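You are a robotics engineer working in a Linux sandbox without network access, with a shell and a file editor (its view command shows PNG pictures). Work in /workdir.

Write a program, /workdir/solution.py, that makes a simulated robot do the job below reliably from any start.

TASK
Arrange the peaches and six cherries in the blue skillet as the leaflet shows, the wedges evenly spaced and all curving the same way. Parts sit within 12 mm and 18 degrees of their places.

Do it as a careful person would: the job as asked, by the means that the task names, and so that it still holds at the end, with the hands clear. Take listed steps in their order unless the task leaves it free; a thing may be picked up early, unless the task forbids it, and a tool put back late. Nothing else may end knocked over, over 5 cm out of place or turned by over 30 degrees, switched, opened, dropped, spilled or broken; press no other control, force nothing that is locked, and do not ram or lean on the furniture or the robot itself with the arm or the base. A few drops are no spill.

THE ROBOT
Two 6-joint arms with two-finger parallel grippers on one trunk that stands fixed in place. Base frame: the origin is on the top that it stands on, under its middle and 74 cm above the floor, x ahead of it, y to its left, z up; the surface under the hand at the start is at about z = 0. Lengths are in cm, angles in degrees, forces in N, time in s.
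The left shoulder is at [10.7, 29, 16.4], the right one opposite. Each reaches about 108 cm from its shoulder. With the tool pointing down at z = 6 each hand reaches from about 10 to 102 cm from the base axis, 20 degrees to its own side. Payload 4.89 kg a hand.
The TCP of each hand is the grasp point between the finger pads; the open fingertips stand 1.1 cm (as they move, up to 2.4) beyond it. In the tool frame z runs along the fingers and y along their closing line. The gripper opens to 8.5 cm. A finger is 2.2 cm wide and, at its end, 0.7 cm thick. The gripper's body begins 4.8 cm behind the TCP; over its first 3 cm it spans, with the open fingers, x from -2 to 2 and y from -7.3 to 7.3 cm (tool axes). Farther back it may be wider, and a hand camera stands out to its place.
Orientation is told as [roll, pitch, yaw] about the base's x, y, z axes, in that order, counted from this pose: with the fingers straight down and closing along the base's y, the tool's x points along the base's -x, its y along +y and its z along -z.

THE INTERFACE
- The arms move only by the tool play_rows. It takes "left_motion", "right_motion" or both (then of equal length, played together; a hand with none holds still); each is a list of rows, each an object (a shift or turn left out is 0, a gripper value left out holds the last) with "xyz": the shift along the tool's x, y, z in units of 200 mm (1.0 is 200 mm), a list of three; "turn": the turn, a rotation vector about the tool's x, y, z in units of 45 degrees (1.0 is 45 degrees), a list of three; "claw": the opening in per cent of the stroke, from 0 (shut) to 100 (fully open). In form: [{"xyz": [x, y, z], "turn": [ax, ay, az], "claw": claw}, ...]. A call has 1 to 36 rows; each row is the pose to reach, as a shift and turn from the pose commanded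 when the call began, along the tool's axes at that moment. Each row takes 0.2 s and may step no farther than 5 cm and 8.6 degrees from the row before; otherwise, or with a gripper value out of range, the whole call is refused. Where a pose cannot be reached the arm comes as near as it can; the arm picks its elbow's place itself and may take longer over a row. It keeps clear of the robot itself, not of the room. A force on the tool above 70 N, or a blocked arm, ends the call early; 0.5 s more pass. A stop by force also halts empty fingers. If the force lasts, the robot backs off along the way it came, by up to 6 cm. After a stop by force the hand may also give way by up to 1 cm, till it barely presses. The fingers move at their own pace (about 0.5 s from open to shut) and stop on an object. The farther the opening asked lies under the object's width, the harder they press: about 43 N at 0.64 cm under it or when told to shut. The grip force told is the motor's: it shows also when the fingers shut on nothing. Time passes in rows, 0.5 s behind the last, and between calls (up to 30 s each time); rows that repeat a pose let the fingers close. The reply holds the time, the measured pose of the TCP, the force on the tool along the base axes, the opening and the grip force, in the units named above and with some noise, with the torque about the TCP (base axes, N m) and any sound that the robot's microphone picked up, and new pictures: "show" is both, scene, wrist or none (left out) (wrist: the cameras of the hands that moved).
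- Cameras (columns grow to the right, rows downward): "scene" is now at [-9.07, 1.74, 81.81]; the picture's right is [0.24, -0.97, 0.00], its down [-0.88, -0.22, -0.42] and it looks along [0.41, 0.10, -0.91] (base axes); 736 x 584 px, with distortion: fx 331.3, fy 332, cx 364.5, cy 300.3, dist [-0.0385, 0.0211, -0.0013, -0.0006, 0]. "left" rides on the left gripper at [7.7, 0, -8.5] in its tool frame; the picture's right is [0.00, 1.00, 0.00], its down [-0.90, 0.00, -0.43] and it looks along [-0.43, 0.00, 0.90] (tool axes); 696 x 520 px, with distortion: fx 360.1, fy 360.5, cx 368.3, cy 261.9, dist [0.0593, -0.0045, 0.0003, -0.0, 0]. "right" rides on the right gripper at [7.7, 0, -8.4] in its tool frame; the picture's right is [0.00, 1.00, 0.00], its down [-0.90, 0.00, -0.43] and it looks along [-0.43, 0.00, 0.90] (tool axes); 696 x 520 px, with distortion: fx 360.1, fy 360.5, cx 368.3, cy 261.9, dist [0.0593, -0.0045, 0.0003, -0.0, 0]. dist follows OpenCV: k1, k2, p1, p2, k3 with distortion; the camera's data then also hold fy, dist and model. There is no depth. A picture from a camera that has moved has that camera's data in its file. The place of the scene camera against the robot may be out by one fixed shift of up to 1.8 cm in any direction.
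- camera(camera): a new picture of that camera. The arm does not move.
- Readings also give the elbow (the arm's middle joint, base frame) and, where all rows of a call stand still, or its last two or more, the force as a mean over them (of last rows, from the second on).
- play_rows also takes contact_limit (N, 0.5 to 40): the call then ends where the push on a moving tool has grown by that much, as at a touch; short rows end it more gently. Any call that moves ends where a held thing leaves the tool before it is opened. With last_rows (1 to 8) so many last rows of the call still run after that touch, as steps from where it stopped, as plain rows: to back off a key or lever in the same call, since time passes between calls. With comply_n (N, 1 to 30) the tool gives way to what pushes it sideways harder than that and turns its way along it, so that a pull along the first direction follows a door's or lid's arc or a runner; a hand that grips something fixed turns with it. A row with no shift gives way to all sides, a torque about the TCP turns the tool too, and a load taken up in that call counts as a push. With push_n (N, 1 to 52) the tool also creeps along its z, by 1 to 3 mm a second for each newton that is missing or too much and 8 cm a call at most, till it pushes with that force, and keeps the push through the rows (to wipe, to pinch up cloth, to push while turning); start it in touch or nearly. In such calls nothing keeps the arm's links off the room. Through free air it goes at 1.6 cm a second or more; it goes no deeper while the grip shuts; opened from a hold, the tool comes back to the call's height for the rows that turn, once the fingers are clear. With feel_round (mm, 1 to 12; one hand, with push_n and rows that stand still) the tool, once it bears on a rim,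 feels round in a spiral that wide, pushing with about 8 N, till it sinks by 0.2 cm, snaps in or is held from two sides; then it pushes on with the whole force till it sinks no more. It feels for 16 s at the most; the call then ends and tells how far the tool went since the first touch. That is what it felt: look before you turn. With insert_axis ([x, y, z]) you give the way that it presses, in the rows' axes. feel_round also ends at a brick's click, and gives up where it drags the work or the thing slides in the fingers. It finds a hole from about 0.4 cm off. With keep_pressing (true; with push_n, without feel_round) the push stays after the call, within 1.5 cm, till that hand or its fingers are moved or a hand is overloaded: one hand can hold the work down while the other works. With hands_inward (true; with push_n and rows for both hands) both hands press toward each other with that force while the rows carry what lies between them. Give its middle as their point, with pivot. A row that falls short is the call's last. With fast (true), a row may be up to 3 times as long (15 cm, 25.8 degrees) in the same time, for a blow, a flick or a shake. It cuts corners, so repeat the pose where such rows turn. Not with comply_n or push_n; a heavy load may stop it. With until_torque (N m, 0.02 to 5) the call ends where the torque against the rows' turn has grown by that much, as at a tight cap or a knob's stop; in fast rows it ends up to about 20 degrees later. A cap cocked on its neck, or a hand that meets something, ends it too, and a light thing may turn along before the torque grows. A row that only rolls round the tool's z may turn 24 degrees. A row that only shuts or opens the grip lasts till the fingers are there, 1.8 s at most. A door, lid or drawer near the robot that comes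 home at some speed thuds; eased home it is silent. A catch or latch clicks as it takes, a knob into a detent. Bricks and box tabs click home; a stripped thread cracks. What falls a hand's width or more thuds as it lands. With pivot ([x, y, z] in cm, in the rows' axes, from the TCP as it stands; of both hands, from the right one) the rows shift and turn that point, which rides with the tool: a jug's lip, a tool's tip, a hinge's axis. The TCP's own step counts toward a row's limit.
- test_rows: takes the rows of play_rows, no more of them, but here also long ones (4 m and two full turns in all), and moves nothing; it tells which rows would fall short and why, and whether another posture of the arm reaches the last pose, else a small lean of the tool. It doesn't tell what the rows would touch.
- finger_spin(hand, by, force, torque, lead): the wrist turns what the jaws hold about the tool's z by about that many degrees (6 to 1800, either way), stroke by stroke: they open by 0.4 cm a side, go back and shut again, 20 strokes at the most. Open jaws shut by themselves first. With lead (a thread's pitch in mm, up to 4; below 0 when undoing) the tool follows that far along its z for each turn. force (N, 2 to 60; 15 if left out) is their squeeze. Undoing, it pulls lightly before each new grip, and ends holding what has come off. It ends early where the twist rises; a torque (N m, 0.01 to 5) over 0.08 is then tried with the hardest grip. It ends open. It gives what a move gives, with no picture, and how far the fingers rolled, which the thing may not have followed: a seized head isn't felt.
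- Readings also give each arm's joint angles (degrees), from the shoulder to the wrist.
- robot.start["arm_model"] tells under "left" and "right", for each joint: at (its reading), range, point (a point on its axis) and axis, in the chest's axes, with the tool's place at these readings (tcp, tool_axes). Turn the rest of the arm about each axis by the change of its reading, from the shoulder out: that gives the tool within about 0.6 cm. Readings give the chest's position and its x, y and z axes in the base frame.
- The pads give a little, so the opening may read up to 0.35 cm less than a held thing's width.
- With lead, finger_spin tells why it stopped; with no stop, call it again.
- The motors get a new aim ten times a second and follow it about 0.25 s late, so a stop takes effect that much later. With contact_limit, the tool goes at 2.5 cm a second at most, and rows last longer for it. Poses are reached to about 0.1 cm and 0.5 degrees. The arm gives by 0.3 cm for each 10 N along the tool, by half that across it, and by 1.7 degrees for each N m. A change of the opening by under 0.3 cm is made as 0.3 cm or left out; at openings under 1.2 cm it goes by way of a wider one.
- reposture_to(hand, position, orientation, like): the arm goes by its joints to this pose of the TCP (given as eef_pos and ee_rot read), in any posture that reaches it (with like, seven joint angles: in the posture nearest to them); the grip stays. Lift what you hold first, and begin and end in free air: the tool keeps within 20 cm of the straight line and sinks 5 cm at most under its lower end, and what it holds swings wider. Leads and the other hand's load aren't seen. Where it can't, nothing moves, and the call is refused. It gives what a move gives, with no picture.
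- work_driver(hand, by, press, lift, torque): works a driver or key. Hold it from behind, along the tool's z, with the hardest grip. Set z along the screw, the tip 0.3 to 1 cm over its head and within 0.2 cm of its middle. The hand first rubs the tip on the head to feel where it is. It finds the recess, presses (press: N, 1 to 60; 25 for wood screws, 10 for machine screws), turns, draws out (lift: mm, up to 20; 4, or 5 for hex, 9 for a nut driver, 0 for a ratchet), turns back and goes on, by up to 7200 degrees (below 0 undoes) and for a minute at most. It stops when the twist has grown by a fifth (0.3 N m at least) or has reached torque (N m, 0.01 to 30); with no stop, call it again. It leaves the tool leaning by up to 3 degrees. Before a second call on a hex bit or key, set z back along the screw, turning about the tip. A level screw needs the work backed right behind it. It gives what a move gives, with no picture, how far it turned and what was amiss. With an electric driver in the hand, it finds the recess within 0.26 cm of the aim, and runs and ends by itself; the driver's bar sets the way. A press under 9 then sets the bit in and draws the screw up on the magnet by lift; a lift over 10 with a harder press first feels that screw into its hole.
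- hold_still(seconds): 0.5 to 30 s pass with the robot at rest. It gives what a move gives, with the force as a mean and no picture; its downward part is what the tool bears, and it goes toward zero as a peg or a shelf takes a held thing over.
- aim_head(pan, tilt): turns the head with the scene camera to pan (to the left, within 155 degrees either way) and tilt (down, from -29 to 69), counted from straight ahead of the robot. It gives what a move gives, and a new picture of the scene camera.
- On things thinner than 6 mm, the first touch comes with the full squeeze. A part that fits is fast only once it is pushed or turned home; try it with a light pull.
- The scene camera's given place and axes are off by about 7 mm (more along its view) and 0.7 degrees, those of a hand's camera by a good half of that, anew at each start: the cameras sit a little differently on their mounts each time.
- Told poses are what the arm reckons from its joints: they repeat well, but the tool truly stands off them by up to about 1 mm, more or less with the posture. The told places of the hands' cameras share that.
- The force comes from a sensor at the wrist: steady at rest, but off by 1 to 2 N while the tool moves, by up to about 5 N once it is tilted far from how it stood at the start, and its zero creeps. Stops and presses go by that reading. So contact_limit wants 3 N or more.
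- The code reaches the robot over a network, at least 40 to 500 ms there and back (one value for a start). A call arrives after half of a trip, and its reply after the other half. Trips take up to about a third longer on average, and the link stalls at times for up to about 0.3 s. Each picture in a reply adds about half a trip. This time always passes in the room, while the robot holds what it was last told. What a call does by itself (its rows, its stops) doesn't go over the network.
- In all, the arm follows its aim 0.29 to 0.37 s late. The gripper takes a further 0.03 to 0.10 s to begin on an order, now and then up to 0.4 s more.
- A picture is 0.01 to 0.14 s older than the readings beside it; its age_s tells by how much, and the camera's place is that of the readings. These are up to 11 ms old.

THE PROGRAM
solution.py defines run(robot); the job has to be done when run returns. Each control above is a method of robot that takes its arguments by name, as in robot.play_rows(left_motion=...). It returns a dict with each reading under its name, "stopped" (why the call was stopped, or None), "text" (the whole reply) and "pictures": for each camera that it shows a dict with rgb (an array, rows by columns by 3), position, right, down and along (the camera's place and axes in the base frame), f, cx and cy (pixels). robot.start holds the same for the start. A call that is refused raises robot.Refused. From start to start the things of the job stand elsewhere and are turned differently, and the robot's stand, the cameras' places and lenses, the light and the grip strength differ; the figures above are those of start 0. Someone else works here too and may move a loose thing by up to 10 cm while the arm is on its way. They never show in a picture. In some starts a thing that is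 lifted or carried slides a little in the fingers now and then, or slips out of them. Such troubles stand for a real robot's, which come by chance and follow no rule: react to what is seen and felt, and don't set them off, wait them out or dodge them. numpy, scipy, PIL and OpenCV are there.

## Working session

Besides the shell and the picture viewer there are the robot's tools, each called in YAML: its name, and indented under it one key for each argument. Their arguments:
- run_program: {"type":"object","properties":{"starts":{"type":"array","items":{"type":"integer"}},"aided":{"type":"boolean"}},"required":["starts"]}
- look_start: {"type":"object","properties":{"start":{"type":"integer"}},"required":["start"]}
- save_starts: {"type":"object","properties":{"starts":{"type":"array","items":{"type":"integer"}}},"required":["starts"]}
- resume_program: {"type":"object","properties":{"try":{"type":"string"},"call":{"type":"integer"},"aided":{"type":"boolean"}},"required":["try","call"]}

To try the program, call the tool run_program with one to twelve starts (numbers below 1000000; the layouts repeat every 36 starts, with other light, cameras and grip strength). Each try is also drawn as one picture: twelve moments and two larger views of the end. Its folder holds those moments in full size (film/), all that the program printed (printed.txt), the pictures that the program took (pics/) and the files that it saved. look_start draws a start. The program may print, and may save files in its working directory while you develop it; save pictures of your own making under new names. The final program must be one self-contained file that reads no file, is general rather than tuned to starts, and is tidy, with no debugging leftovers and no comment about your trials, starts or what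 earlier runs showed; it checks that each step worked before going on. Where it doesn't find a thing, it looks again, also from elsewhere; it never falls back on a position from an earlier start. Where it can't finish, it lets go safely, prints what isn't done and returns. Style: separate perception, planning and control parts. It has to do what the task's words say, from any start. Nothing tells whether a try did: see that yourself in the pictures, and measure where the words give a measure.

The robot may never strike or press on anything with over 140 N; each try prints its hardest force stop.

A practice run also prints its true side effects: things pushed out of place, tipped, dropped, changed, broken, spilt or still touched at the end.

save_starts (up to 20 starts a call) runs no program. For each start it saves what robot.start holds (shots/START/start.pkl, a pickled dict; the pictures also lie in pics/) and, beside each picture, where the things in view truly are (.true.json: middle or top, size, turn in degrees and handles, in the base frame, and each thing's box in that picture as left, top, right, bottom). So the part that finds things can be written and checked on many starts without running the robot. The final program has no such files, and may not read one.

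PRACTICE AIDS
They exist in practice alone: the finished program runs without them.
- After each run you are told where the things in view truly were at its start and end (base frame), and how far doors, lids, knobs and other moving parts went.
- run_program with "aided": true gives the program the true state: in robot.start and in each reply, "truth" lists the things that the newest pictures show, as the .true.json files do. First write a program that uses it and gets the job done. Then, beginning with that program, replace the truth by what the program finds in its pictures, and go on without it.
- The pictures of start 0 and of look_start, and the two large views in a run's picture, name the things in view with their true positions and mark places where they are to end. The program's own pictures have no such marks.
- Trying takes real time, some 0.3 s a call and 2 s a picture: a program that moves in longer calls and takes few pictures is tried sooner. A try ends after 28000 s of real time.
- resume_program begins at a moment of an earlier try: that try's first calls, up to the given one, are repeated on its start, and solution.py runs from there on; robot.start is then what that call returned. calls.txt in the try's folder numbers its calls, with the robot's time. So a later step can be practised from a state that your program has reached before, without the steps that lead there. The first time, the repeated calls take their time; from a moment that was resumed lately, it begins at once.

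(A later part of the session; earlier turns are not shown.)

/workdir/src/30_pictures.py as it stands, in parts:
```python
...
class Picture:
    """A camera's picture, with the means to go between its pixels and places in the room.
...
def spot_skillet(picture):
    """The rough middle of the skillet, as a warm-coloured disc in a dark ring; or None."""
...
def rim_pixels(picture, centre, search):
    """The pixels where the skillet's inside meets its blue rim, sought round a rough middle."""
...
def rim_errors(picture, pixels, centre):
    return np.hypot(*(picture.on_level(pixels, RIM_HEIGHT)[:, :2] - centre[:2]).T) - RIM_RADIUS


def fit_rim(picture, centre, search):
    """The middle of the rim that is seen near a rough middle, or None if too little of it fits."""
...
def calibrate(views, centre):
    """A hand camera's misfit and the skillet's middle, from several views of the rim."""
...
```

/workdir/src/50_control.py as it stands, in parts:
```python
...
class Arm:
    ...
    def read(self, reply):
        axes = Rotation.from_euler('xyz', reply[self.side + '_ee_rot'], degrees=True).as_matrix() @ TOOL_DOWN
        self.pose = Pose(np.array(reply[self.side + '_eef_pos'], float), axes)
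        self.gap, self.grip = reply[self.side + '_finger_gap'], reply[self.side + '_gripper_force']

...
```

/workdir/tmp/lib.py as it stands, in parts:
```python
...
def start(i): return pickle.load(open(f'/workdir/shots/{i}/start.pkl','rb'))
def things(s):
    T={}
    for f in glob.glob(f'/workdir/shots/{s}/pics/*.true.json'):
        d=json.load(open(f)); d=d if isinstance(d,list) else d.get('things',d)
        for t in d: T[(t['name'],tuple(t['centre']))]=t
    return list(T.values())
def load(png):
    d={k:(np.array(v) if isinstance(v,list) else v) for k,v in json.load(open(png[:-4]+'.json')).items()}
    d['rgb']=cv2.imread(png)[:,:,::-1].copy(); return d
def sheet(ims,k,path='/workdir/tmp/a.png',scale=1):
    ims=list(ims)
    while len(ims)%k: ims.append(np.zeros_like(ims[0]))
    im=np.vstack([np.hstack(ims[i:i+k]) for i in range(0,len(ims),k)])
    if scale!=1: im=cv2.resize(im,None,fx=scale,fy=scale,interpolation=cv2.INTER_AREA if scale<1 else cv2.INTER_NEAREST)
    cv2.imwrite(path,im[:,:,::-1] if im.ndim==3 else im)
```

```bash
cd /workdir && cat src/50_control.py src/60_job.py dev/harness.py dev/aided.py tmp/lib.py
```

```text
# ======================================================================================
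# Control
# ======================================================================================

class Trouble(Exception):
    """A step did not go as planned, so that the worktop has to be looked over again."""


def spaced(start, way, step):
    """The way cut into steps that are short enough for one row each."""
    steps = []
    for goal in way:
        swing = Rotation.from_matrix(start.R.T @ goal.R).as_rotvec(degrees=True)
        count = max(1, math.ceil(np.linalg.norm(goal.p - start.p) / step), math.ceil(np.linalg.norm(swing) / 8))
        steps += [Pose(start.p + (goal.p - start.p) * share,
                       start.R @ Rotation.from_rotvec(swing * share, degrees=True).as_matrix())
                  for share in np.arange(1, count + 1) / count]
        start = goal
    return steps


def mismatch(a, b):
    """How far two poses differ, five degrees counting as a centimetre."""
    return np.linalg.norm(a.p - b.p) + math.degrees(Rotation.from_matrix(a.R.T @ b.R).magnitude()) / 5


class Arm:
    """One arm with its gripper and its camera."""

    MOST_ROWS = 36

    def __init__(self, robot, side):
        self.robot, self.side = robot, side
        self.kinematics = Kinematics(robot.start['arm_model'][side], np.array(robot.start['chest position']))
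        self.rest = Pose(self.kinematics.base + [31, 6 if side == 'left' else -6, 33], tool_axes(0))
        self.misfit, self.white = None, None
        self.load = None
        self.read(robot.start)
        self.aim = self.pose

    def read(self, reply):
        axes = Rotation.from_euler('xyz', reply[self.side + '_ee_rot'], degrees=True).as_matrix() @ TOOL_DOWN
        self.pose = Pose(np.array(reply[self.side + '_eef_pos'], float), axes)
        self.gap, self.grip = reply[self.side + '_finger_gap'], reply[self.side + '_gripper_force']

    def look(self):
        data = self.robot.camera(camera=self.side)['pictures'][self.side]
        picture = Picture(data, self.misfit, self.white)
        self.white = picture.white
        return picture

    # ------------------------------------------------------------ moving

    def rows(self, poses, gap=None):
        to_tool = self.aim.R.T
        claw = {} if gap is None else {'claw': 100 * gap / OPEN}
        return {self.side + '_motion': [
            {'xyz': (to_tool @ (pose.p - self.aim.p) / 20).tolist(),
             'turn': (Rotation.from_matrix(to_tool @ pose.R).as_rotvec(degrees=True) / 45).tolist(), **claw}
            for pose in poses]}

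    def play(self, poses, gap=None, **options):
        """One call of the robot. Returns why it stopped early, or None."""
        reply = self.robot.play_rows(**self.rows(poses, gap), **options)
        self.read(reply)
        arrived = not reply['stopped'] and mismatch(self.pose, poses[-1]) < 0.6
        self.aim = poses[-1] if arrived else self.pose
        return reply['stopped']

    def move(self, way, gap=None, step=4.5, contact=None):
        """Go through these poses. Returns False if the contact force was met before the end."""
        steps = spaced(self.aim, way, step)
        options = {} if contact is None else {'contact_limit': contact}
        for _ in range(12):
            batch = steps[:self.MOST_ROWS]
            stopped = self.play(batch, gap, **options)
            if self.load and not self.holds(self.load):
                lost, self.load = self.load, None
                raise Trouble(f'the {lost.name} slipped out of the jaws')
            if not stopped:
                done = len(batch)
            elif 'left the tool' in stopped:
                done = int(np.argmin([mismatch(self.aim, pose) for pose in batch]))
            elif contact and 'as much as was asked' in stopped:
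                return False
            else:
                raise Trouble(stopped)
            if done == len(steps):
                return True
            steps = spaced(self.aim, steps[done:], step + 0.01)
        raise Trouble(f'the {self.side} arm keeps being stopped')

    def short_rows(self, way):
        """The numbers of the poses on a way that the robot says it would not reach."""
        listed = re.search(r'fall short: row ([\d, ]+)', self.robot.test_rows(**self.rows(way))['text'])
        return [int(number) for number in re.findall(r'\d+', listed.group(1))] if listed else []

    def can_go(self, pose):
        *_, roomiest = self.kinematics.routes(self.aim, pose)
        return not {len(roomiest) - 1, len(roomiest)} & set(self.short_rows(roomiest))

    def travel(self, pose, gap=None):
        """Go to a pose by the lowest way that is clear, or else by the roomiest."""
        ways = list(self.kinematics.routes(self.aim, pose))
        self.move(next((way for way in ways[:-1] if not self.short_rows(way)), ways[-1]), gap)
        if mismatch(self.pose, pose) > 0.6:
            raise Trouble(f'the {self.side} arm fell short')

    def rise(self):
        self.move([hover(self.aim)])

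    def descend(self, pose):
        """Come down on a pose, feeling for anything in the way. Returns how far above it the hand stops."""
        self.move([hover(pose, self.aim.p[2])])
        if self.move([pose.raised(2.6)], contact=4):
            self.move([pose], step=0.25, contact=3)
        return self.aim.p[2] - pose.p[2]

    # ------------------------------------------------------------ handling fruit

    def jaws(self, gap):
        self.play([self.aim], gap)

    def holds(self, kind):
        return self.grip > 1.0 and self.gap > kind.asked_gap + 0.03

    def take(self, stance):
        """Take a piece, starting above it with open jaws."""
        kind = stance.piece.kind
        if self.descend(stance.pose.raised(0.4 if kind is WEDGE else 0)) > 0.25:
            raise Trouble(f'a finger met something at the {kind.name}')
        if kind is WEDGE:
            self.move([stance.pose.raised(-0.7)], step=0.1, contact=3)
            lift = self.aim.p[2] - stance.pose.p[2] + 0.15
            for gap in (kind.open_gap, 2.3, kind.near_gap, kind.held_gap):
                self.move([grasp_pose(stance.piece, stance.hold, gap).raised(lift)], max(gap, kind.near_gap))
        else:
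            self.jaws(kind.near_gap)
        self.jaws(kind.asked_gap)
        if not self.holds(kind):
            raise Trouble(f'the jaws did not get the {kind.name}')
        self.load = kind
        self.move([self.aim.raised(0.6), self.aim.raised(2.5)], step=1.0)
        self.rise()

    def put(self, stance):
        """Set the held piece down, starting above its place. Returns False if something is in the way."""
        kind = self.load
        pose = grasp_pose(stance.piece, stance.hold, kind.held_gap).raised(0.2 if kind is WEDGE else 0.05)
        clear = self.descend(pose) < 0.9
        if clear:
            self.let_go(kind)
        self.rise()
        return clear

    def let_go(self, kind):
        self.load = None
        self.jaws(kind.release_gap)
        self.move([self.aim.raised(0.4), self.aim.raised(2.5)], step=1.0)

    def push(self, poses):
        """Push along these poses with a fingertip, starting above the first."""
        if self.descend(poses[0]) < 0.3:
            self.move(poses[1:], step=0.4, contact=4)
            self.move([self.aim.shifted(0.6 * (poses[0].p - poses[1].p))])
        self.rise()


# ======================================================================================
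# The job
# ======================================================================================

AIMED, ALLOWED = (0.6, 9.0), (1.0, 15.0)


def fits(piece, place, tolerance):
    distance, angle = tolerance
    turned = abs(wrap(piece.yaw - place.yaw)) if place.kind is WEDGE else 0
    return piece.kind is place.kind and apart(piece.at, place.at) <= distance and turned <= angle


class Job:
    def __init__(self, robot):
        self.robot = robot
        self.left, self.right = Arm(robot, 'left'), Arm(robot, 'right')
        self.busy = [self.left, self.right]
        self.world = None
        self.tries = Counter()

    # ------------------------------------------------------------ taking turns

    def clear_hands(self, but=None):
        for arm in [arm for arm in self.busy if arm is not but]:
            arm.move([hover(arm.aim, arm.rest.p[2])])
            arm.travel(arm.rest)
            self.busy.remove(arm)

    def use(self, arm):
        """A planner for this arm, with the other one out of its way."""
        self.clear_hands(but=arm)
        self.busy = [arm]
        return Planner(self.world, arm.kinematics, arm.can_go)

    def arm_at(self, point):
        return self.left if point[1] > self.world.skillet.centre[1] else self.right

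    # ------------------------------------------------------------ looking

    def view(self, arm, point, height, spin=None):
        pose = self.use(arm).view(point, height, arm.aim.spin if spin is None else spin)
        if pose is None:
            raise Trouble(f'the {arm.side} hand finds no place to look from')
        arm.travel(pose, None if arm.load else OPEN)
        return arm.look()

    def note_pieces(self, picture):
        seen = find_pieces(picture, self.world)
        known = [self.world.nearest(piece.kind, piece.at, 1.5) for piece in seen]
        self.world.pieces = [piece for piece in self.world.pieces if piece not in known] + seen
        return seen

    def find_dishes(self):
        self.clear_hands()
        for pan, tilt in ((0, 65), (20, 60), (-20, 60), (0, 50)):
            picture = Picture(self.robot.aim_head(pan=pan, tilt=tilt)['pictures']['scene'])
            centre = spot_skillet(picture)
            handle = None if centre is None else find_handle(picture, centre)
            if handle is not None:
                return World(Skillet(centre, handle), find_trays(picture))
        raise Trouble('the skillet is not to be seen')

    def measure_skillet(self, arm):
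        skillet = self.world.skillet
        picture = self.view(arm, skillet.centre, 26, skillet.handle + 90)
        rough = spot_skillet(picture)
        centre = None if rough is None else fit_rim(picture, rough, 2.0)
        if centre is None:
            raise Trouble('the skillet is not where it was')
        if arm.misfit is None:
            views = [picture] + [self.view(arm, centre, 16, arm.aim.spin + 120) for _ in range(2)]
            arm.misfit, centre = calibrate(views, centre)
            picture = Picture(picture.data, arm.misfit, arm.white)
        handle = find_handle(picture, centre)
        self.world.skillet = Skillet(centre, skillet.handle if handle is None else handle)
        self.world.pieces = [piece for piece in self.world.pieces
                             if min(apart(piece.at, centre), apart(piece.at, skillet.centre)) > RIM_RADIUS]
        self.note_pieces(picture)

    def measure_tray(self, arm, index):
        for _ in range(3):
            tray = self.world.trays[index]
            middle = tray.mean(axis=0)
            short_side = min(tray[1] - tray[0], tray[2] - tray[1], key=np.linalg.norm)
            picture = self.view(arm, middle, 27, bearing(short_side * np.sign(short_side[0])))
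            seen = min(find_trays(picture), key=lambda other: apart(other.mean(axis=0), middle), default=tray)
            self.world.trays[index] = seen
            if apart(seen.mean(axis=0), middle) < 3.5:
                break
        self.note_pieces(picture)

    def survey(self):
        self.world = self.find_dishes()
        for arm in (self.left, self.right):
            self.measure_skillet(arm)
            for index, tray in enumerate(self.world.trays):
                if self.arm_at(tray.mean(axis=0)) is arm:
                    self.measure_tray(arm, index)

    # ------------------------------------------------------------ moving fruit

    def sort_out(self, step):
        """The indices of a step's places that are not yet filled, and its pieces that lie in none."""
        places = self.world.skillet.pattern()[step]
        loose = [piece for piece in self.world.pieces if piece.kind is places[0].kind]
        unfilled = []
        for index, place in enumerate(places):
            tolerance = AIMED if self.tries[step, index] < 3 else ALLOWED
            settled = next((piece for piece in loose if fits(piece, place, tolerance)), None)
            if settled:
                loose.remove(settled)
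            else:
                unfilled.append(index)
        return unfilled, loose

    def look_again(self, arm, piece):
        """The piece as the hand over it sees it now."""
        self.world.pieces.remove(piece)
        seen = [other for other in self.note_pieces(arm.look()) if other.kind is piece.kind]
        now = min(seen, key=lambda other: apart(other.at, piece.at), default=None)
        if now is None or apart(now.at, piece.at) > 2.5:
            raise Trouble(f'the {piece.kind.name} is not where it was')
        return now

    def fetch(self, arm, piece, stance):
        """Take a piece up. Returns False if a closer look calls for a new plan."""
        arm.travel(hover(stance.pose), piece.kind.open_gap)
        now = self.look_again(arm, piece)
        if not fits(now, piece, (1.0, 10.0)):
            return False
        turned = now if piece.kind is WEDGE else replace(now, yaw=stance.piece.yaw)
        arm.take(replace(stance, piece=turned, pose=grasp_pose(turned, stance.hold, piece.kind.open_gap)))
        self.world.pieces.remove(now)
        return True

    def deliver(self, arm, hold, step, index):
        for _ in range(3):
            place = self.world.skillet.pattern()[step][index]
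            stance = self.use(arm).place_stance(place, hold, None)
            if stance is None:
                raise Trouble(f'there is no room for the {place.kind.name}')
            arm.travel(hover(stance.pose))
            centre = fit_rim(arm.look(), self.world.skillet.centre, 0.8)
            if centre is not None and apart(centre, self.world.skillet.centre) < 0.4 and arm.put(stance):
                self.tries[step, index] += 1
                self.world.pieces.append(stance.piece)
                self.note_pieces(arm.look())
                return
            self.measure_skillet(arm)
        raise Trouble(f'the {place.kind.name} could not be set down')

    def turn_a_wedge(self, arm, wedges):
        planner = self.use(arm)
        angles = [(planner.needed_turn(wedge), wedge) for wedge in wedges]
        for angle, wedge in sorted([pair for pair in angles if pair[0]], key=lambda pair: abs(pair[0])):
            poses = planner.push(wedge, angle)
            if poses:
                arm.travel(hover(poses[0]), PUSH_GAP)
                wedge = self.look_again(arm, wedge)
                poses = self.use(arm).push(wedge, angle)
                if poses and mismatch(hover(poses[0]), arm.aim) < 3:
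                    arm.push(poses)
                    self.look_again(arm, wedge)
                return True
        return False

    def advance(self, step, unfilled, loose):
        """Do one thing toward filling a step's places."""
        places = self.world.skillet.pattern()[step]
        for arm in (self.left, self.right) if loose[0].kind is WEDGE else (self.right, self.left):
            planner = self.use(arm)
            for index, pieces in planner.order(places, unfilled, loose):
                transfer = planner.transfer(pieces, places[index])
                if transfer:
                    piece, stance = transfer
                    if self.fetch(arm, piece, stance):
                        self.deliver(arm, stance.hold, step, index)
                    return
            if loose[0].kind is WEDGE and self.turn_a_wedge(arm, loose):
                return
        raise Trouble(f'no {loose[0].kind.name} can be taken')

    def arrange(self):
        self.survey()
        for step in range(3):
            for _ in range(40):
                unfilled, loose = self.sort_out(step)
                if not unfilled or not loose:
                    break
                self.advance(step, unfilled, loose)
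            self.measure_skillet(self.busy[0])


def run(robot):
    job = Job(robot)
    try:
        job.arrange()
    finally:
        job.clear_hands()


# ---- dev harness
import pickle, time as _time, traceback
np.set_printoptions(precision=2, suppress=True, linewidth=200)
DEV = {'truth': [], 'n': 0, 'time': 0, 'log': [], 'depth': 0}
_TR = open('trace.txt', 'w')
def trace(*a):
    print('%4d %6.1f' % (DEV['n'], DEV['time']), ' ' * DEV['depth'], *a, file=_TR, flush=True)
class Spy:
    def __init__(self, robot):
        self.r = robot; self.start = robot.start; self.Refused = robot.Refused
    def __getattr__(self, name):
        def call(**kw):
            DEV['n'] += 1
            r = getattr(self.r, name)(**kw)
            DEV['time'] = r.get('time', DEV['time'])
            if r.get('pictures'):
                DEV['truth'] = r.get('truth', [])
                job = DEV.get('job')
                DEV['log'].append(dict(n=DEV['n'], cam=list(r['pictures']), truth=r.get('truth'), arms=job and {a.side: dict(misfit=a.misfit, white=a.white, p=a.pose.p, R=a.pose.R, gap=a.gap, load=a.load and a.load.name) for a in (job.left, job.right)},
                    world=job and job.world and dict(centre=job.world.skillet.centre, handle=job.world.skillet.handle, trays=list(job.world.trays), pieces=[(p.kind.name, p.at, p.yaw) for p in job.world.pieces])))
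            if name == 'play_rows':
                s = 'left' if 'left_motion' in kw else 'right'
                trace('.', s[0], len(kw[s + '_motion']), np.array(r[s + '_eef_pos']), 'gap %.2f grip %.1f F' % (r[s + '_finger_gap'], r[s + '_gripper_force']), np.array(r[s + '_wrist_force']), (r['stopped'] or '')[:90], r.get('sound', ''))
            elif name == 'test_rows' and 'fall short' in r['text']:
                trace('?', r['text'][:130])
            return r
        return call
def _short(x):
    if isinstance(x, Piece): return '%s%s/%.0f' % (x.kind.name[-5:], x.at, wrap(x.yaw))
    if isinstance(x, Stance): return '[%s s%d t%d c%.1f]' % (_short(x.piece), x.hold.spin, x.hold.tilt, x.cost)
    if isinstance(x, Arm): return x.side
    if isinstance(x, Pose): return 'P%s' % x.p
    if isinstance(x, (list, tuple)): return '<%d>' % len(x) if len(x) > 3 else '(' + ' '.join(map(_short, x)) + ')'
    if isinstance(x, (Picture, World)): return ''
    if isinstance(x, Kind): return x.name
    if isinstance(x, float): return '%.2f' % x
    return str(x)[:70]
def _wrap(cls, name):
    f = getattr(cls, name, None)
    if f is None: return
    def g(self, *a, **k):
        trace(name, *map(_short, a)); DEV['depth'] += 1
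        try:
            r = f(self, *a, **k)
            if r is not None and not isinstance(r, Picture): trace('->', _short(r))
            return r
        except Trouble as e:
            trace('TROUBLE', e); raise
        finally: DEV['depth'] -= 1
    setattr(cls, name, g)
for _n in [n for n, v in vars(Job).items() if callable(v) and n not in ('__init__', 'use', 'arm_at', 'sort_out', 'clear_hands', 'places')]: _wrap(Job, _n)
for _n in ('take', 'put', 'push', 'slide', 'descend'): _wrap(Arm, _n)
_init = Job.__init__
def _init2(self, robot): DEV['job'] = self; _init(self, robot)
Job.__init__ = _init2
KINDS = {'peach wedge': WEDGE, 'peach half': HALF, 'candied cherry': CHERRY}
def true_pieces(picture, world):
    out = []
    for t in DEV['truth']:
        if t['name'] in KINDS:
            c = np.array(t['centre'], float); u, v = picture.project(c); job = DEV['job']
            if 0 < u < 696 and 0 < v < 520 and c[2] < 5:
                out.append(Piece(KINDS[t['name']], np.append(c[:2], world.floor_at(c)), t['yaw']))
    return out
_run = run
def run(robot):
    t0 = _time.time()
    try: _run(Spy(robot))
    except Trouble as e: print('TROUBLE', e)
    finally:
        job = DEV['job']
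        pickle.dump(DEV['log'], open('log.pkl', 'wb'))
        if job.world: print('skillet', job.world.skillet.centre[:2], '%.1f' % job.world.skillet.handle, 'real %.0f' % (_time.time() - t0))
find_pieces = true_pieces
import glob,pickle,json,sys,time
exec(''.join(open(f).read() for f in sorted(glob.glob('/workdir/src/*.py'))))
np.set_printoptions(precision=2,suppress=True,linewidth=200)
def start(i): return pickle.load(open(f'/workdir/shots/{i}/start.pkl','rb'))
def things(s):
    T={}
    for f in glob.glob(f'/workdir/shots/{s}/pics/*.true.json'):
        d=json.load(open(f)); d=d if isinstance(d,list) else d.get('things',d)
        for t in d: T[(t['name'],tuple(t['centre']))]=t
    return list(T.values())
def load(png):
    d={k:(np.array(v) if isinstance(v,list) else v) for k,v in json.load(open(png[:-4]+'.json')).items()}
    d['rgb']=cv2.imread(png)[:,:,::-1].copy(); return d
def sheet(ims,k,path='/workdir/tmp/a.png',scale=1):
    ims=list(ims)
    while len(ims)%k: ims.append(np.zeros_like(ims[0]))
    im=np.vstack([np.hstack(ims[i:i+k]) for i in range(0,len(ims),k)])
    if scale!=1: im=cv2.resize(im,None,fx=scale,fy=scale,interpolation=cv2.INTER_AREA if scale<1 else cv2.INTER_NEAREST)
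    cv2.imwrite(path,im[:,:,::-1] if im.ndim==3 else im)
```

```bash
cd /workdir && ls runs/030_start13 runs/030_start13/pics | head -80; cut -c1-190 runs/030_start13/trace.txt | tail -75
```

```text
runs/030_start13:
calls.txt
film
film.png
log.pkl
pics
printed.txt
solution.py
trace.txt

runs/030_start13/pics:
000_left.json
000_left.png
000_right.json
000_right.png
000_scene.json
000_scene.png
008_scene.json
008_scene.png
012_left.json
012_left.png
021_left.json
021_left.png
034_left.json
034_left.png
038_left.json
038_left.png
046_right.json
046_right.png
051_right.json
051_right.png
062_right.json
062_right.png
066_right.json
066_right.png
072_right.json
072_right.png
085_right.json
085_right.png
093_right.json
093_right.png
098_right.json
098_right.png
107_left.json
107_left.png
125_left.json
125_left.png
130_left.json
130_left.png
134_left.json
134_left.png
139_left.json
139_left.png
143_left.json
143_left.png
148_left.json
148_left.png
  67   52.8       . r 2 [ 24.78 -20.91   6.35] gap 7.00 grip 0.0 F [-0.1  0.7 -0.2]  
  68   55.7       . r 11 [ 24.78 -20.89   3.76] gap 7.00 grip 0.1 F [ 0.1  0.6 -0.1]  
  68   55.7       -> 0.00
  69   56.8      . r 1 [ 24.78 -20.89   3.76] gap 5.80 grip 0.0 F [0.  0.9 0. ]  
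  70   57.8      . r 1 [ 24.78 -20.87   3.86] gap 5.12 grip 8.3 F [-1.   0.1  2.2]  
  71   59.1      . r 3 [ 24.74 -20.89   6.29] gap 5.12 grip 7.5 F [ 0.4  0.6 -1.4]  
  72   60.2      . r 2 [ 24.72 -20.9   11.03] gap 5.08 grip 8.8 F [ 0.3  0.7 -1.1]  
  72   60.2     -> True
  72   60.2    deliver right Hold(spin=0, tilt=0, toward=0, cost=0.0) 0 0
  75   62.6     . r 8 [34.94 -2.98 11.01] gap 5.08 grip 8.1 F [-0.7  0.4 -0.8]  
  76   62.6     put [ half[34.95 -3.03  0.9 ]/53 s0 t0 c0.0]
  76   62.6      descend P[34.95 -3.03  4.17]
  77   63.5       . r 1 [34.94 -3.   11.02] gap 5.08 grip 8.1 F [-0.6  0.4 -0.9]  
  78   65.9       . r 1 [34.96 -3.    6.82] gap 5.08 grip 7.9 F [ 0.1 -0.4 -0.3]  
  79   69.0       . r 11 [34.96 -2.99  4.23] gap 5.12 grip 8.0 F [0.5 0.3 0.3] stopped in row 11 (right hand): the force on the tool changed by as much as was asked; the 
  79   69.0       -> 0.06
  80   70.0      . r 1 [34.95 -2.99  4.23] gap 6.59 grip 0.0 F [0.6 0.3 0.1]  
  81   71.5      . r 4 [34.93 -3.    6.77] gap 6.59 grip 0.1 F [-0.3  0.1 -0.5]  
  82   73.2      . r 1 [34.97 -3.05 11.03] gap 6.59 grip 0.1 F [-0.2  0.4 -0.9]  
  82   73.2      -> True
  83   73.2     note_pieces 
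  83   73.2      -> <6>
  83   73.2   measure_skillet right
  83   73.2    view right [34.95 -3.03  0.  ] 26 48.70
  86   75.5     . r 6 [34.99 -3.03 26.03] gap 8.53 grip 0.1 F [-0.1  0.7 -0.4]  
  87   75.5    note_pieces 
  87   75.5     -> <11>
  87   75.5   advance 1 <10> <10>
  88   76.8    . r 2 [35.   -3.03 33.03] gap 8.53 grip 0.0 F [ 0.1  0.3 -1.1]  
  90   80.3    . r 14 [ 36.91 -47.98  33.05] gap 8.53 grip 0.0 F [-0.6  0.9 -0.7]  
  92   80.3    fetch left wedge[44.8 17.8  0.5]/8 [wedge[44.8 17.8  0.5]/8 s0 t26 c0.0]
  94   83.8     . l 11 [44.67 19.19 10.9 ] gap 3.04 grip 0.0 F [-0.6 -0.4  1.2]  
  94   83.8     look_again left wedge[44.8 17.8  0.5]/8
  95   83.8      note_pieces 
  95   83.8       -> <5>
  95   83.8      -> wedge[44.8 17.8  0.5]/8
  95   83.8     take [wedge[44.8 17.8  0.5]/8 s0 t26 c0.0]
  95   83.8      descend P[44.62 19.1   3.94]
  96   84.7       . l 1 [44.67 19.2  10.9 ] gap 3.04 grip 0.1 F [-0.2 -0.6  0.9]  
  97   87.2       . l 1 [44.7  19.25  6.41] gap 3.04 grip 0.0 F [-0.7 -1.2  1. ]  
  98   90.1       . l 11 [44.72 19.25  3.82] gap 3.04 grip 0.1 F [-1.  -0.8  1.2]  
  98   90.1       -> 0.00
  99   91.7      . l 11 [44.75 19.26  3.5 ] gap 3.04 grip 0.1 F [-1.1 -0.1  1. ] stopped in row 5 (left hand): the force on the tool changed by as much as was asked; the c 
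 100   92.6      . l 1 [44.61 19.12  3.61] gap 3.04 grip 0.2 F [-0.4 -0.2  1.5]  
 101   94.0      . l 1 [44.61 19.15  3.5 ] gap 2.37 grip 0.1 F [-1.1 -0.2  1.3]  
 102   94.9      . l 1 [44.61 19.15  3.5 ] gap 1.96 grip 0.0 F [-0.6 -0.5  1.5]  
 103   95.8      . l 1 [44.59 19.12  3.41] gap 1.96 grip 0.0 F [ 0.2 -0.3  1.3]  
 104   96.8      . l 1 [44.6  19.12  3.42] gap 1.55 grip 7.1 F [-0.7 -1.2  2.4]  
 105   98.1      . l 3 [44.6  19.13  5.87] gap 1.55 grip 7.4 F [ 0.  -0.3  0.3]  
 106   99.2      . l 2 [44.6  19.14 11.08] gap 1.55 grip 7.0 F [ 0.  -0.9  0.5]  
 106   99.2     -> True
 106   99.2    deliver left Hold(spin=0, tilt=26, toward=90, cost=0.0) 1 0
 109  102.2     . l 11 [41.62 -7.26 11.  ] gap 1.53 grip 5.8 F [0.2 0.2 1.2]  
 110  102.2     measure_skillet left
 110  102.2      view left [34.92 -3.06  0.  ] 26 48.71
 113  105.8       . l 14 [34.87 -3.07 25.96] gap 1.53 grip 5.4 F [0.4 0.3 0.2]  
 114  105.8      note_pieces 
 114  105.8       -> <10>
 117  109.5     . l 14 [41.42 -7.16 10.96] gap 1.53 grip 5.8 F [ 0.2 -0.5  1.2]  
 118  109.5     measure_skillet left
 118  109.5      view left [34.78 -3.04  0.  ] 26 48.90
 121  113.2       . l 14 [34.75 -3.05 25.98] gap 1.53 grip 5.7 F [ 0.1  0.4 -0.1]  
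 122  113.2      note_pieces 
 122  113.2       -> <10>
 125  116.8     . l 14 [41.51 -7.17 10.93] gap 1.53 grip 5.6 F [ 0.7 -0.4  1.4]  
 126  116.8     measure_skillet left
 126  116.8      view left [34.78 -3.08  0.  ] 26 48.91
 129  120.5       . l 14 [34.69 -3.06 25.99] gap 1.53 grip 5.6 F [ 0.2  0.8 -0.1]  
 130  120.5      note_pieces 
 130  120.5       -> <10>
 130  120.5     TROUBLE the peach wedge could not be set down
 130  120.5    TROUBLE the peach wedge could not be set down
 130  120.5   TROUBLE the peach wedge could not be set down
 131  121.7  . l 2 [34.7  -3.05 32.98] gap 1.53 grip 5.7 F [ 0.2  0.7 -0.3]  
 133  124.5  . l 17 [36.04 29.37 32.96] gap 1.25 grip 0.1 F [-0.3 -0.2  0.8] stopped in row 11 (left hand): the held thing left the tool; the commanded pose is now the 
```

View /workdir/runs/030_start13/film.png

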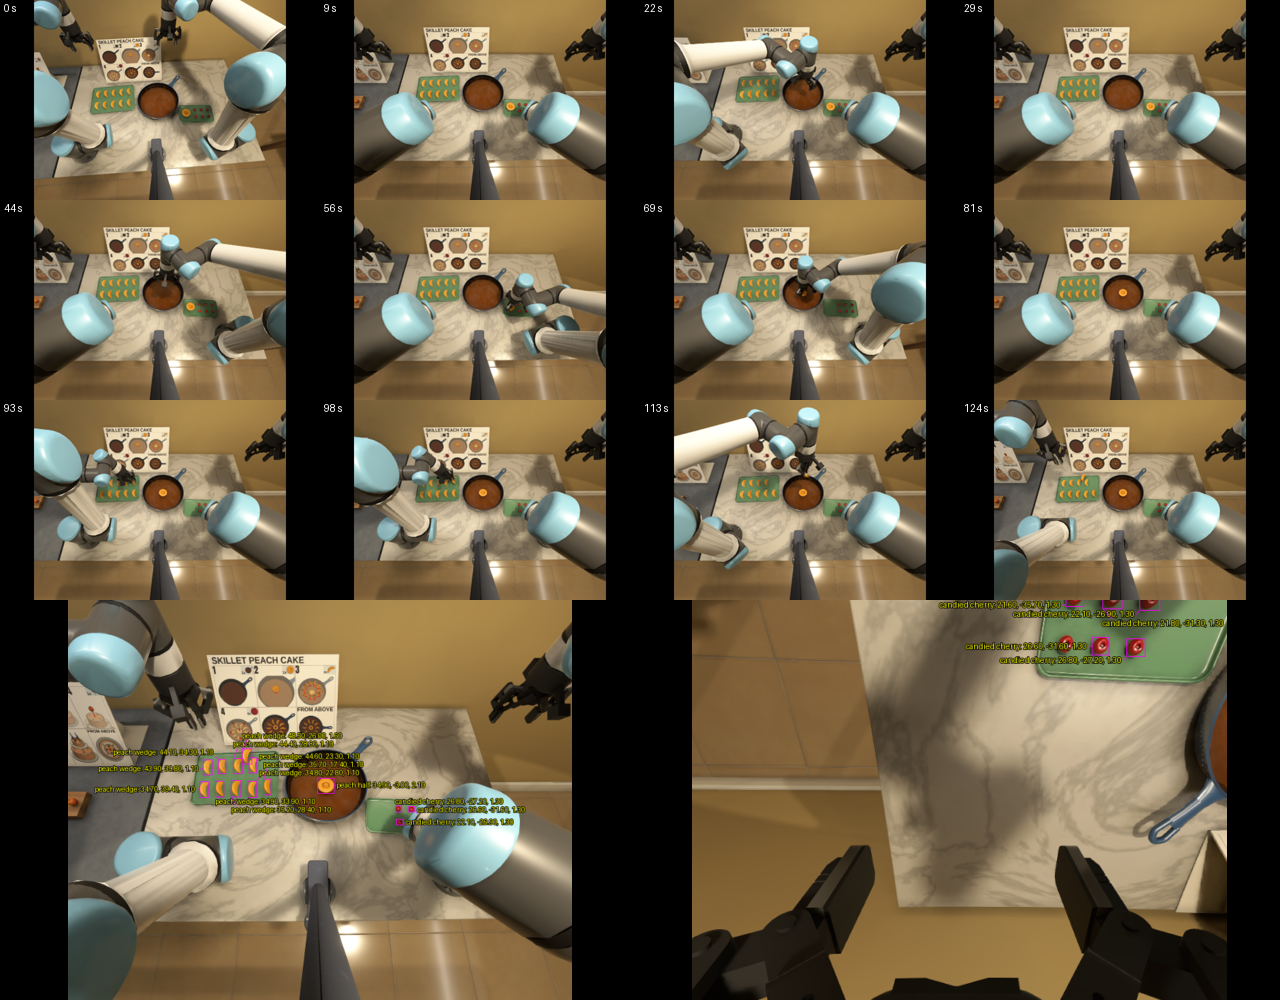

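```bash
cd /workdir && cat > tmp/v1.py <<'E'
exec(open('/workdir/tmp/lib.py').read())
fs=['107_left','125_left','130_left','134_left','093_right','098_right']
sheet([cv2.imread(f'/workdir/runs/030_start13/pics/{f}.png')[:,:,::-1] for f in fs],3,scale=0.75)
L=pickle.load(open('/workdir/runs/030_start13/log.pkl','rb'))
print(len(L), len(glob.glob('/workdir/runs/030_start13/pics/*.png')))
print([l['n'] for l in L]); print(L[-1]['arms'])
E
python3 tmp/v1.py; cut -c1-190 runs/030_start13/trace.txt | head -70; tail -5 runs/030_start13/calls.txt
```

```text
20 23
[7, 11, 19, 31, 35, 42, 46, 56, 60, 65, 76, 83, 87, 95, 110, 114, 118, 122, 126, 130]
{'left': {'misfit': array([-0.06,  1.5 , -0.81,  0.74, -0.24, -0.08]), 'white': array([175.84, 158.09, 129.56], dtype=float32), 'p': array([34.69, -3.06, 25.99]), 'R': array([[-0.66, -0.75,  0.  ],
       [-0.75,  0.66,  0.  ],
       [-0.01, -0.  , -1.  ]]), 'gap': 1.53, 'load': 'peach wedge'}, 'right': {'misfit': array([ 0.46,  1.  , -1.63,  0.49,  0.07,  0.12]), 'white': array([148.25, 135.74, 109.79], dtype=float32), 'p': array([ 36.91, -47.98,  33.05]), 'R': array([[-1.,  0., -0.],
       [ 0.,  1.,  0.],
       [ 0.,  0., -1.]]), 'gap': 8.53, 'load': None}}
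   0    0.0  arrange
   0    0.0   survey
   0    0.0    find_dishes
   1    0.9     . l 1 [53.43 36.97 32.97] gap 8.53 grip 0.0 F [1.2 0.7 0.3]  
   3    3.2     . l 8 [36.99 47.96 32.98] gap 8.53 grip 0.0 F [0.5 0.4 0.5]  
   4    4.1     . r 1 [55.29 -9.4  32.99] gap 8.53 grip 0.0 F [ 0.   0.  -0.6]  
   6    7.6     . r 14 [ 36.97 -47.96  33.01] gap 8.53 grip 0.0 F [ 0.   0.  -0.8]  
   7    8.7     -> 
   7    8.7    measure_skillet left
   7    8.7     view left [35.  -2.5  0. ] 26 48.36
  10   13.0      . l 17 [34.94 -2.53 26.02] gap 8.53 grip 0.0 F [-0.2  0.3  0.2]  
  11   13.0     view left [33.66 -3.95  0.  ] 16 168.36
  12   13.0      ? left hand would fall short: row 6, 7, 8 (row 6: joint 6 at its end (1 is at the shoulder); short by 0.3 cm and 78.0 degrees; anoth
  13   13.0      ? left hand would fall short: row 6, 7, 8, 9 (row 6: joint 6 at its end (1 is at the shoulder); short by 0.2 cm and 92.0 degrees; an
  14   13.0      ? left hand would fall short: row 6, 7, 8 (row 6: joint 6 at its end (1 is at the shoulder); short by 0.3 cm and 95.0 degrees; anoth
  15   13.0      ? left hand would fall short: row 6, 7 (row 6: joint 6 at its end (1 is at the shoulder); short by 1.4 cm and 77.0 degrees; another 
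  18   16.1      . l 10 [33.71 -3.9  15.97] gap 8.53 grip 0.1 F [ 0.1 -0.3  0.6]  
  19   16.1     view left [33.66 -3.95  0.  ] 16 228.36
  20   16.1      ? left hand would fall short: row 6, 7, 8 (row 6: joint 6 at its end (1 is at the shoulder); short by 0.1 cm and 139.0 degrees; anot
  21   16.1      ? left hand would fall short: row 6, 7, 8, 9 (row 6: joint 6 at its end (1 is at the shoulder); short by 0.1 cm and 153.0 degrees; a
  22   16.1      ? left hand would fall short: row 6, 7, 8 (row 6: joint 6 at its end (1 is at the shoulder); short by 0.2 cm and 156.0 degrees; anot
  23   16.1      ? left hand would fall short: row 6, 7, 8, 9 (row 6: joint 6 at its end (1 is at the shoulder); short by 0.1 cm and 139.0 degrees; a
  24   16.1      ? left hand would fall short: row 6, 7 (row 6: joint 6 at its end (1 is at the shoulder); short by 2.5 cm and 138.0 degrees; another
  25   16.1      ? left hand would fall short: row 6, 7, 8, 9, 10 (row 6: joint 6 at its end (1 is at the shoulder); short by 0.1 cm and 151.0 degree
  26   16.1      ? left hand would fall short: row 7 (row 7: joint 6 at its end (1 is at the shoulder); short by 6.1 cm and 157.0 degrees; another po
  27   16.1      ? left hand would fall short: row 6, 7, 8, 9, 10 (row 6: joint 6 at its end (1 is at the shoulder); short by 0.1 cm and 139.0 degree
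  30   22.1      . l 24 [33.69 -3.94 15.96] gap 8.53 grip 0.0 F [0.4 0.7 0.1]  
  31   22.1     note_pieces 
  31   22.1      -> <10>
  31   22.1    measure_tray left 0
  31   22.1     view left [40.05 28.84  0.  ] 27 2.77
  34   25.3      . l 11 [40.01 28.8  27.03] gap 8.53 grip 0.0 F [-0.1  0.4  0.4]  
  35   25.3     note_pieces 
  35   25.3      -> <10>
  35   25.3    measure_skillet right
  35   25.3     view right [34.78 -3.06  0.  ] 26 48.92
  36   26.5      . l 2 [40.   28.8  32.97] gap 8.53 grip 0.1 F [0.6 0.2 0.1]  
  38   28.8      . l 8 [36.94 48.05 32.97] gap 8.53 grip 0.0 F [-0.3  0.4  0.3]  
  41   32.4      . r 14 [34.78 -3.   26.01] gap 8.53 grip 0.0 F [ 0.5  0.1 -0.6]  
  42   32.4     view right [34.54 -4.29  0.  ] 16 168.92
  45   37.0      . r 19 [34.54 -4.3  15.97] gap 8.53 grip 0.0 F [-0.1 -0.2 -0.1]  
  46   37.0     view right [34.54 -4.29  0.  ] 16 288.92
  47   37.0      ? right hand would fall short: row 6, 7, 8 (row 6: joint 6 at its end (1 is at the shoulder); short by 0.1 cm and 115.0 degrees; ano
  48   37.0      ? right hand would fall short: row 6, 7, 8, 9 (row 6: joint 6 at its end (1 is at the shoulder); short by 0.2 cm and 129.0 degrees; 
  49   37.0      ? right hand would fall short: row 6, 7, 8 (row 6: joint 6 at its end (1 is at the shoulder); short by 0.1 cm and 132.0 degrees; ano
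  50   37.0      ? right hand would fall short: row 6, 7, 8, 9 (row 6: joint 6 at its end (1 is at the shoulder); short by 0.1 cm and 115.0 degrees; 
  51   37.0      ? right hand would fall short: row 6, 7 (row 6: joint 6 at its end (1 is at the shoulder); short by 2.2 cm and 116.0 degrees; anothe
  52   37.0      ? right hand would fall short: row 6, 7, 8, 9, 10 (row 6: joint 6 at its end (1 is at the shoulder); short by 0.1 cm and 128.0 degre
  55   43.6      . r 27 [34.54 -4.29 15.98] gap 8.53 grip 0.1 F [-0.1  0.2 -0.5]  
  56   43.6     note_pieces 
  56   43.6      -> <10>
  56   43.6    measure_tray right 1
  56   43.6     view right [ 25.08 -25.21   0.  ] 27 -3.09
  59   46.1      . r 8 [ 25.05 -25.17  27.  ] gap 8.53 grip 0.1 F [ 0.1  0.7 -0.2]  
  60   46.1     note_pieces 
  60   46.1      -> <6>
  60   46.1   advance 0 (0) ( half[ 24.8 -20.9   0.5]/-93)
  62   46.1    fetch right  half[ 24.8 -20.9   0.5]/-93 [ half[ 24.8 -20.9   0.5]/48 s0 t0 c0.0]
  64   49.3     . r 10 [ 24.75 -20.89  11.01] gap 7.00 grip 0.0 F [-0.2  0.  -0.2]  
  64   49.3     look_again right  half[ 24.8 -20.9   0.5]/-93
  65   49.3      note_pieces 
  65   49.3       -> <6>
  65   49.3      ->  half[ 24.8 -20.9   0.5]/-93
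  65   49.3     take [ half[ 24.8 -20.9   0.5]/48 s0 t0 c0.0]
  65   49.3      descend P[ 24.8  -20.9    3.72]
  66   50.3       . r 1 [ 24.75 -20.89  11.02] gap 7.00 grip 0.1 F [-0.1 -0.1 -0.5]  
  67   52.8       . r 2 [ 24.78 -20.91   6.35] gap 7.00 grip 0.0 F [-0.1  0.7 -0.2]  
  68   55.7       . r 11 [ 24.78 -20.89   3.76] gap 7.00 grip 0.1 F [ 0.1  0.6 -0.1]  
  68   55.7       -> 0.00
  69   56.8      . r 1 [ 24.78 -20.89   3.76] gap 5.80 grip 0.0 F [0.  0.9 0. ]  
129 120.5 s play_rows
130 120.6 s camera
131 121.7 s play_rows
132 121.7 s test_rows
133 124.5 s play_rows
```

View /workdir/tmp/a.png

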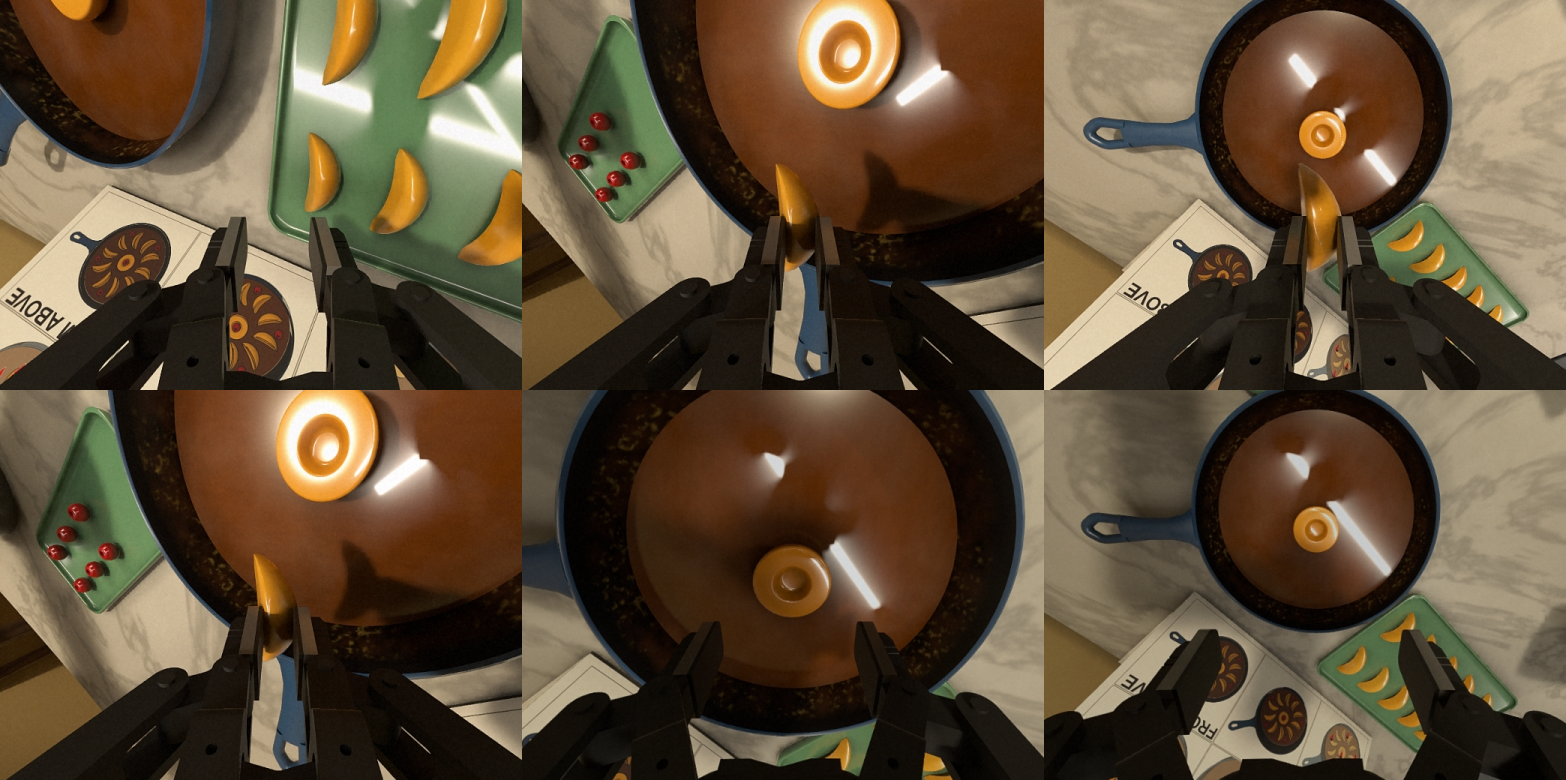

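```bash
cd /workdir && cat > tmp/v2.py <<'E'
exec(open('/workdir/tmp/lib.py').read())
s=start(13)
for side in ('left','right'):
    m=s['arm_model'][side]; print(side, m['range'], m['at'], np.array(m['axis']))
for t in things(13):
    if 'skil' in t['name']: print(t)
D='/workdir/runs/030_start13/pics/'
for names in (['012_left','021_left','034_left'],['046_right','051_right','062_right']):
    views=[Picture(load(D+n+'.png')) for n in names]
    for v in views: v.white=views[0].white
    rough=spot_skillet(views[0]); c=fit_rim(views[0],rough,2.0)
    print(rough,c,[fit_rim(v,c,2.0) for v in views])
    mis,cc=calibrate(views,c); print(mis,cc)
    for v in views:
        p=Picture(v.data,mis,v.white); px=rim_pixels(p,cc,0.6); e=rim_errors(p,px,cc); print(len(px),np.percentile(np.abs(e),[50,80,95]), v.data['position'], v.data['age_s'])
E
python3 tmp/v2.py; grep -n "hand's camera\|misfit" -r dev/e*.py | head
```

```text
left [[-170.0, 170.0], [-95.0, 112.0], [0.0, 0.0], [2.0, 164.0], [-66.0, 273.0], [-170.0, 170.0], [-175.0, 175.0]] [-10.32, -4.49, 0.0, 97.95, 93.47, 89.99, -10.39] [[ 0.    0.   -1.  ]
 [-0.18  0.98  0.  ]
 [ 0.    0.    0.  ]
 [-0.18  0.98  0.  ]
 [ 0.18 -0.98  0.  ]
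 [ 0.98  0.18  0.  ]
 [-0.    0.    1.  ]]
right [[-170.0, 170.0], [-95.0, 112.0], [0.0, 0.0], [2.0, 164.0], [-66.0, 273.0], [-170.0, 170.0], [-175.0, 175.0]] [20.37, 11.43, 0.0, 81.48, 92.96, 90.01, 20.38] [[ 0.    0.    1.  ]
 [-0.35  0.94  0.  ]
 [ 0.    0.    0.  ]
 [-0.35  0.94  0.  ]
 [ 0.35 -0.94  0.  ]
 [-0.94 -0.35 -0.  ]
 [ 0.    0.   -1.  ]]
[34.5 -3.5  0. ] [33.66 -3.95  0.  ] [array([33.69, -3.97,  0.  ]), array([34.5 , -5.18,  0.  ]), array([33.18, -2.26,  0.  ])]
[-0.06  1.5  -0.81  0.74 -0.24 -0.08] [34.78 -3.06  0.  ]
97 [0.08 0.1  0.11] [29.84 -8.33 34.45] 0.028
81 [0.02 0.05 0.07] [ 36.1  -11.23  24.41] 0.027
78 [0.02 0.04 0.06] [28.92  2.05 24.37] 0.025
[35.5 -3.5  0. ] [34.54 -4.29  0.  ] [array([34.55, -4.3 ,  0.  ]), array([36.11, -4.09,  0.  ]), array([33.01, -4.22,  0.  ])]
[ 0.46  1.   -1.63  0.49  0.07  0.12] [34.95 -3.03  0.  ]
104 [0.04 0.08 0.09] [29.85 -8.81 34.5 ] 0.048
83 [0.02 0.03 0.04] [42.17 -5.79 24.4 ] 0.032
82 [0.02 0.05 0.06] [27.1  -2.85 24.41] 0.041
```

```bash
cd /workdir && cat > tmp/v3.py <<'E'
exec(open('/workdir/tmp/lib.py').read())
for i in range(36):
    T=things(i); d={}
    for t in T: d.setdefault(t['name'],t)
    print(i,{k[-8:]:v['size'] for k,v in d.items() if any(w in k for w in ('skil','peach','cherry','tray'))})
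E
python3 tmp/v3.py | cut -c1-260
```

```text
0 {'ch wedge': [6.2, 2.6, 2.1], 'ach half': [5.6, 5.6, 2.3], 'd cherry': [1.9, 1.9, 1.7]}
1 {'ch wedge': [6.2, 2.6, 2.1], 'ach half': [5.6, 5.6, 2.3], 'd cherry': [1.9, 1.9, 1.7]}
2 {'ch wedge': [6.2, 2.6, 2.1], 'ach half': [5.6, 5.6, 2.3], 'd cherry': [1.9, 1.9, 1.7]}
3 {'ch wedge': [6.2, 2.6, 2.1], 'ach half': [5.6, 5.6, 2.3], 'd cherry': [1.9, 1.9, 1.7]}
4 {'ch wedge': [6.2, 2.6, 2.1], 'ach half': [5.6, 5.6, 2.3], 'd cherry': [1.9, 1.9, 1.7]}
5 {'ch wedge': [6.2, 2.6, 2.1], 'ach half': [5.6, 5.6, 2.3], 'd cherry': [1.9, 1.9, 1.7]}
6 {'ch wedge': [6.2, 2.6, 2.1], 'ach half': [5.6, 5.6, 2.3], 'd cherry': [1.9, 1.9, 1.7]}
7 {'ch wedge': [6.2, 2.6, 2.1], 'ach half': [5.6, 5.6, 2.3], 'd cherry': [1.9, 1.9, 1.7]}
8 {'ch wedge': [6.2, 2.6, 2.1], 'ach half': [5.6, 5.6, 2.3], 'd cherry': [1.9, 1.9, 1.7]}
9 {'ch wedge': [6.2, 2.6, 2.1], 'ach half': [5.6, 5.6, 2.3], 'd cherry': [1.9, 1.9, 1.7]}
10 {'ch wedge': [6.2, 2.6, 2.1], 'ach half': [5.6, 5.6, 2.3], 'd cherry': [1.9, 1.9, 1.7]}
11 {'ch wedge': [6.2, 2.6, 2.1], 'ach half': [5.6, 5.6, 2.3], 'd cherry': [1.9, 1.9, 1.7]}
12 {'ch wedge': [6.2, 2.6, 2.1], 'ach half': [5.6, 5.6, 2.3], 'd cherry': [1.9, 1.9, 1.7]}
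13 {'ch wedge': [6.2, 2.6, 2.1], 'ach half': [5.6, 5.6, 2.3], 'd cherry': [1.9, 1.9, 1.7]}
14 {'ch wedge': [6.2, 2.6, 2.1], 'ach half': [5.6, 5.6, 2.3], 'd cherry': [1.9, 1.9, 1.7]}
15 {'ch wedge': [6.2, 2.6, 2.1], 'ach half': [5.6, 5.6, 2.3], 'd cherry': [1.9, 1.9, 1.7]}
16 {'ch wedge': [6.2, 2.6, 2.1], 'ach half': [5.6, 5.6, 2.3], 'd cherry': [1.9, 1.9, 1.7]}
17 {'ch wedge': [6.2, 2.6, 2.1], 'ach half': [5.6, 5.6, 2.3], 'd cherry': [1.9, 1.9, 1.7]}
18 {'ch wedge': [6.2, 2.6, 2.1], 'ach half': [5.6, 5.6, 2.3], 'd cherry': [1.9, 1.9, 1.7]}
19 {'ch wedge': [6.2, 2.6, 2.1], 'ach half': [5.6, 5.6, 2.3], 'd cherry': [1.9, 1.9, 1.7]}
20 {'ch wedge': [6.2, 2.6, 2.1], 'ach half': [5.6, 5.6, 2.3], 'd cherry': [1.9, 1.9, 1.7]}
21 {'ch wedge': [6.2, 2.6, 2.1], 'ach half': [5.6, 5.6, 2.3], 'd cherry': [1.9, 1.9, 1.7]}
22 {'ch wedge': [6.2, 2.6, 2.1], 'ach half': [5.6, 5.6, 2.3], 'd cherry': [1.9, 1.9, 1.7]}
23 {'ch wedge': [6.2, 2.6, 2.1], 'ach half': [5.6, 5.6, 2.3], 'd cherry': [1.9, 1.9, 1.7]}
24 {'ch wedge': [6.2, 2.6, 2.1], 'ach half': [5.6, 5.6, 2.3], 'd cherry': [1.9, 1.9, 1.7]}
25 {'ch wedge': [6.2, 2.6, 2.1], 'ach half': [5.6, 5.6, 2.3], 'd cherry': [1.9, 1.9, 1.7]}
26 {'ch wedge': [6.2, 2.6, 2.1], 'ach half': [5.6, 5.6, 2.3], 'd cherry': [1.9, 1.9, 1.7]}
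27 {'ch wedge': [6.2, 2.6, 2.1], 'ach half': [5.6, 5.6, 2.3], 'd cherry': [1.9, 1.9, 1.7]}
28 {'ch wedge': [6.2, 2.6, 2.1], 'ach half': [5.6, 5.6, 2.3], 'd cherry': [1.9, 1.9, 1.7]}
29 {'ch wedge': [6.2, 2.6, 2.1], 'ach half': [5.6, 5.6, 2.3], 'd cherry': [1.9, 1.9, 1.7]}
30 {'ch wedge': [6.2, 2.6, 2.1], 'ach half': [5.6, 5.6, 2.3], 'd cherry': [1.9, 1.9, 1.7], ' skillet': [39.5, 27.4, 5.9]}
31 {'ch wedge': [6.2, 2.6, 2.1], 'ach half': [5.6, 5.6, 2.3], 'd cherry': [1.9, 1.9, 1.7]}
32 {'ch wedge': [6.2, 2.6, 2.1], 'ach half': [5.6, 5.6, 2.3], 'd cherry': [1.9, 1.9, 1.7]}
33 {'ch wedge': [6.2, 2.6, 2.1], 'ach half': [5.6, 5.6, 2.3], 'd cherry': [1.9, 1.9, 1.7]}
34 {'ch wedge': [6.2, 2.6, 2.1], 'ach half': [5.6, 5.6, 2.3], 'd cherry': [1.9, 1.9, 1.7], ' leaflet': [42.0, 19.3, 26.5]}
35 {'ch wedge': [6.2, 2.6, 2.1], 'ach half': [5.6, 5.6, 2.3], 'd cherry': [1.9, 1.9, 1.7]}
```

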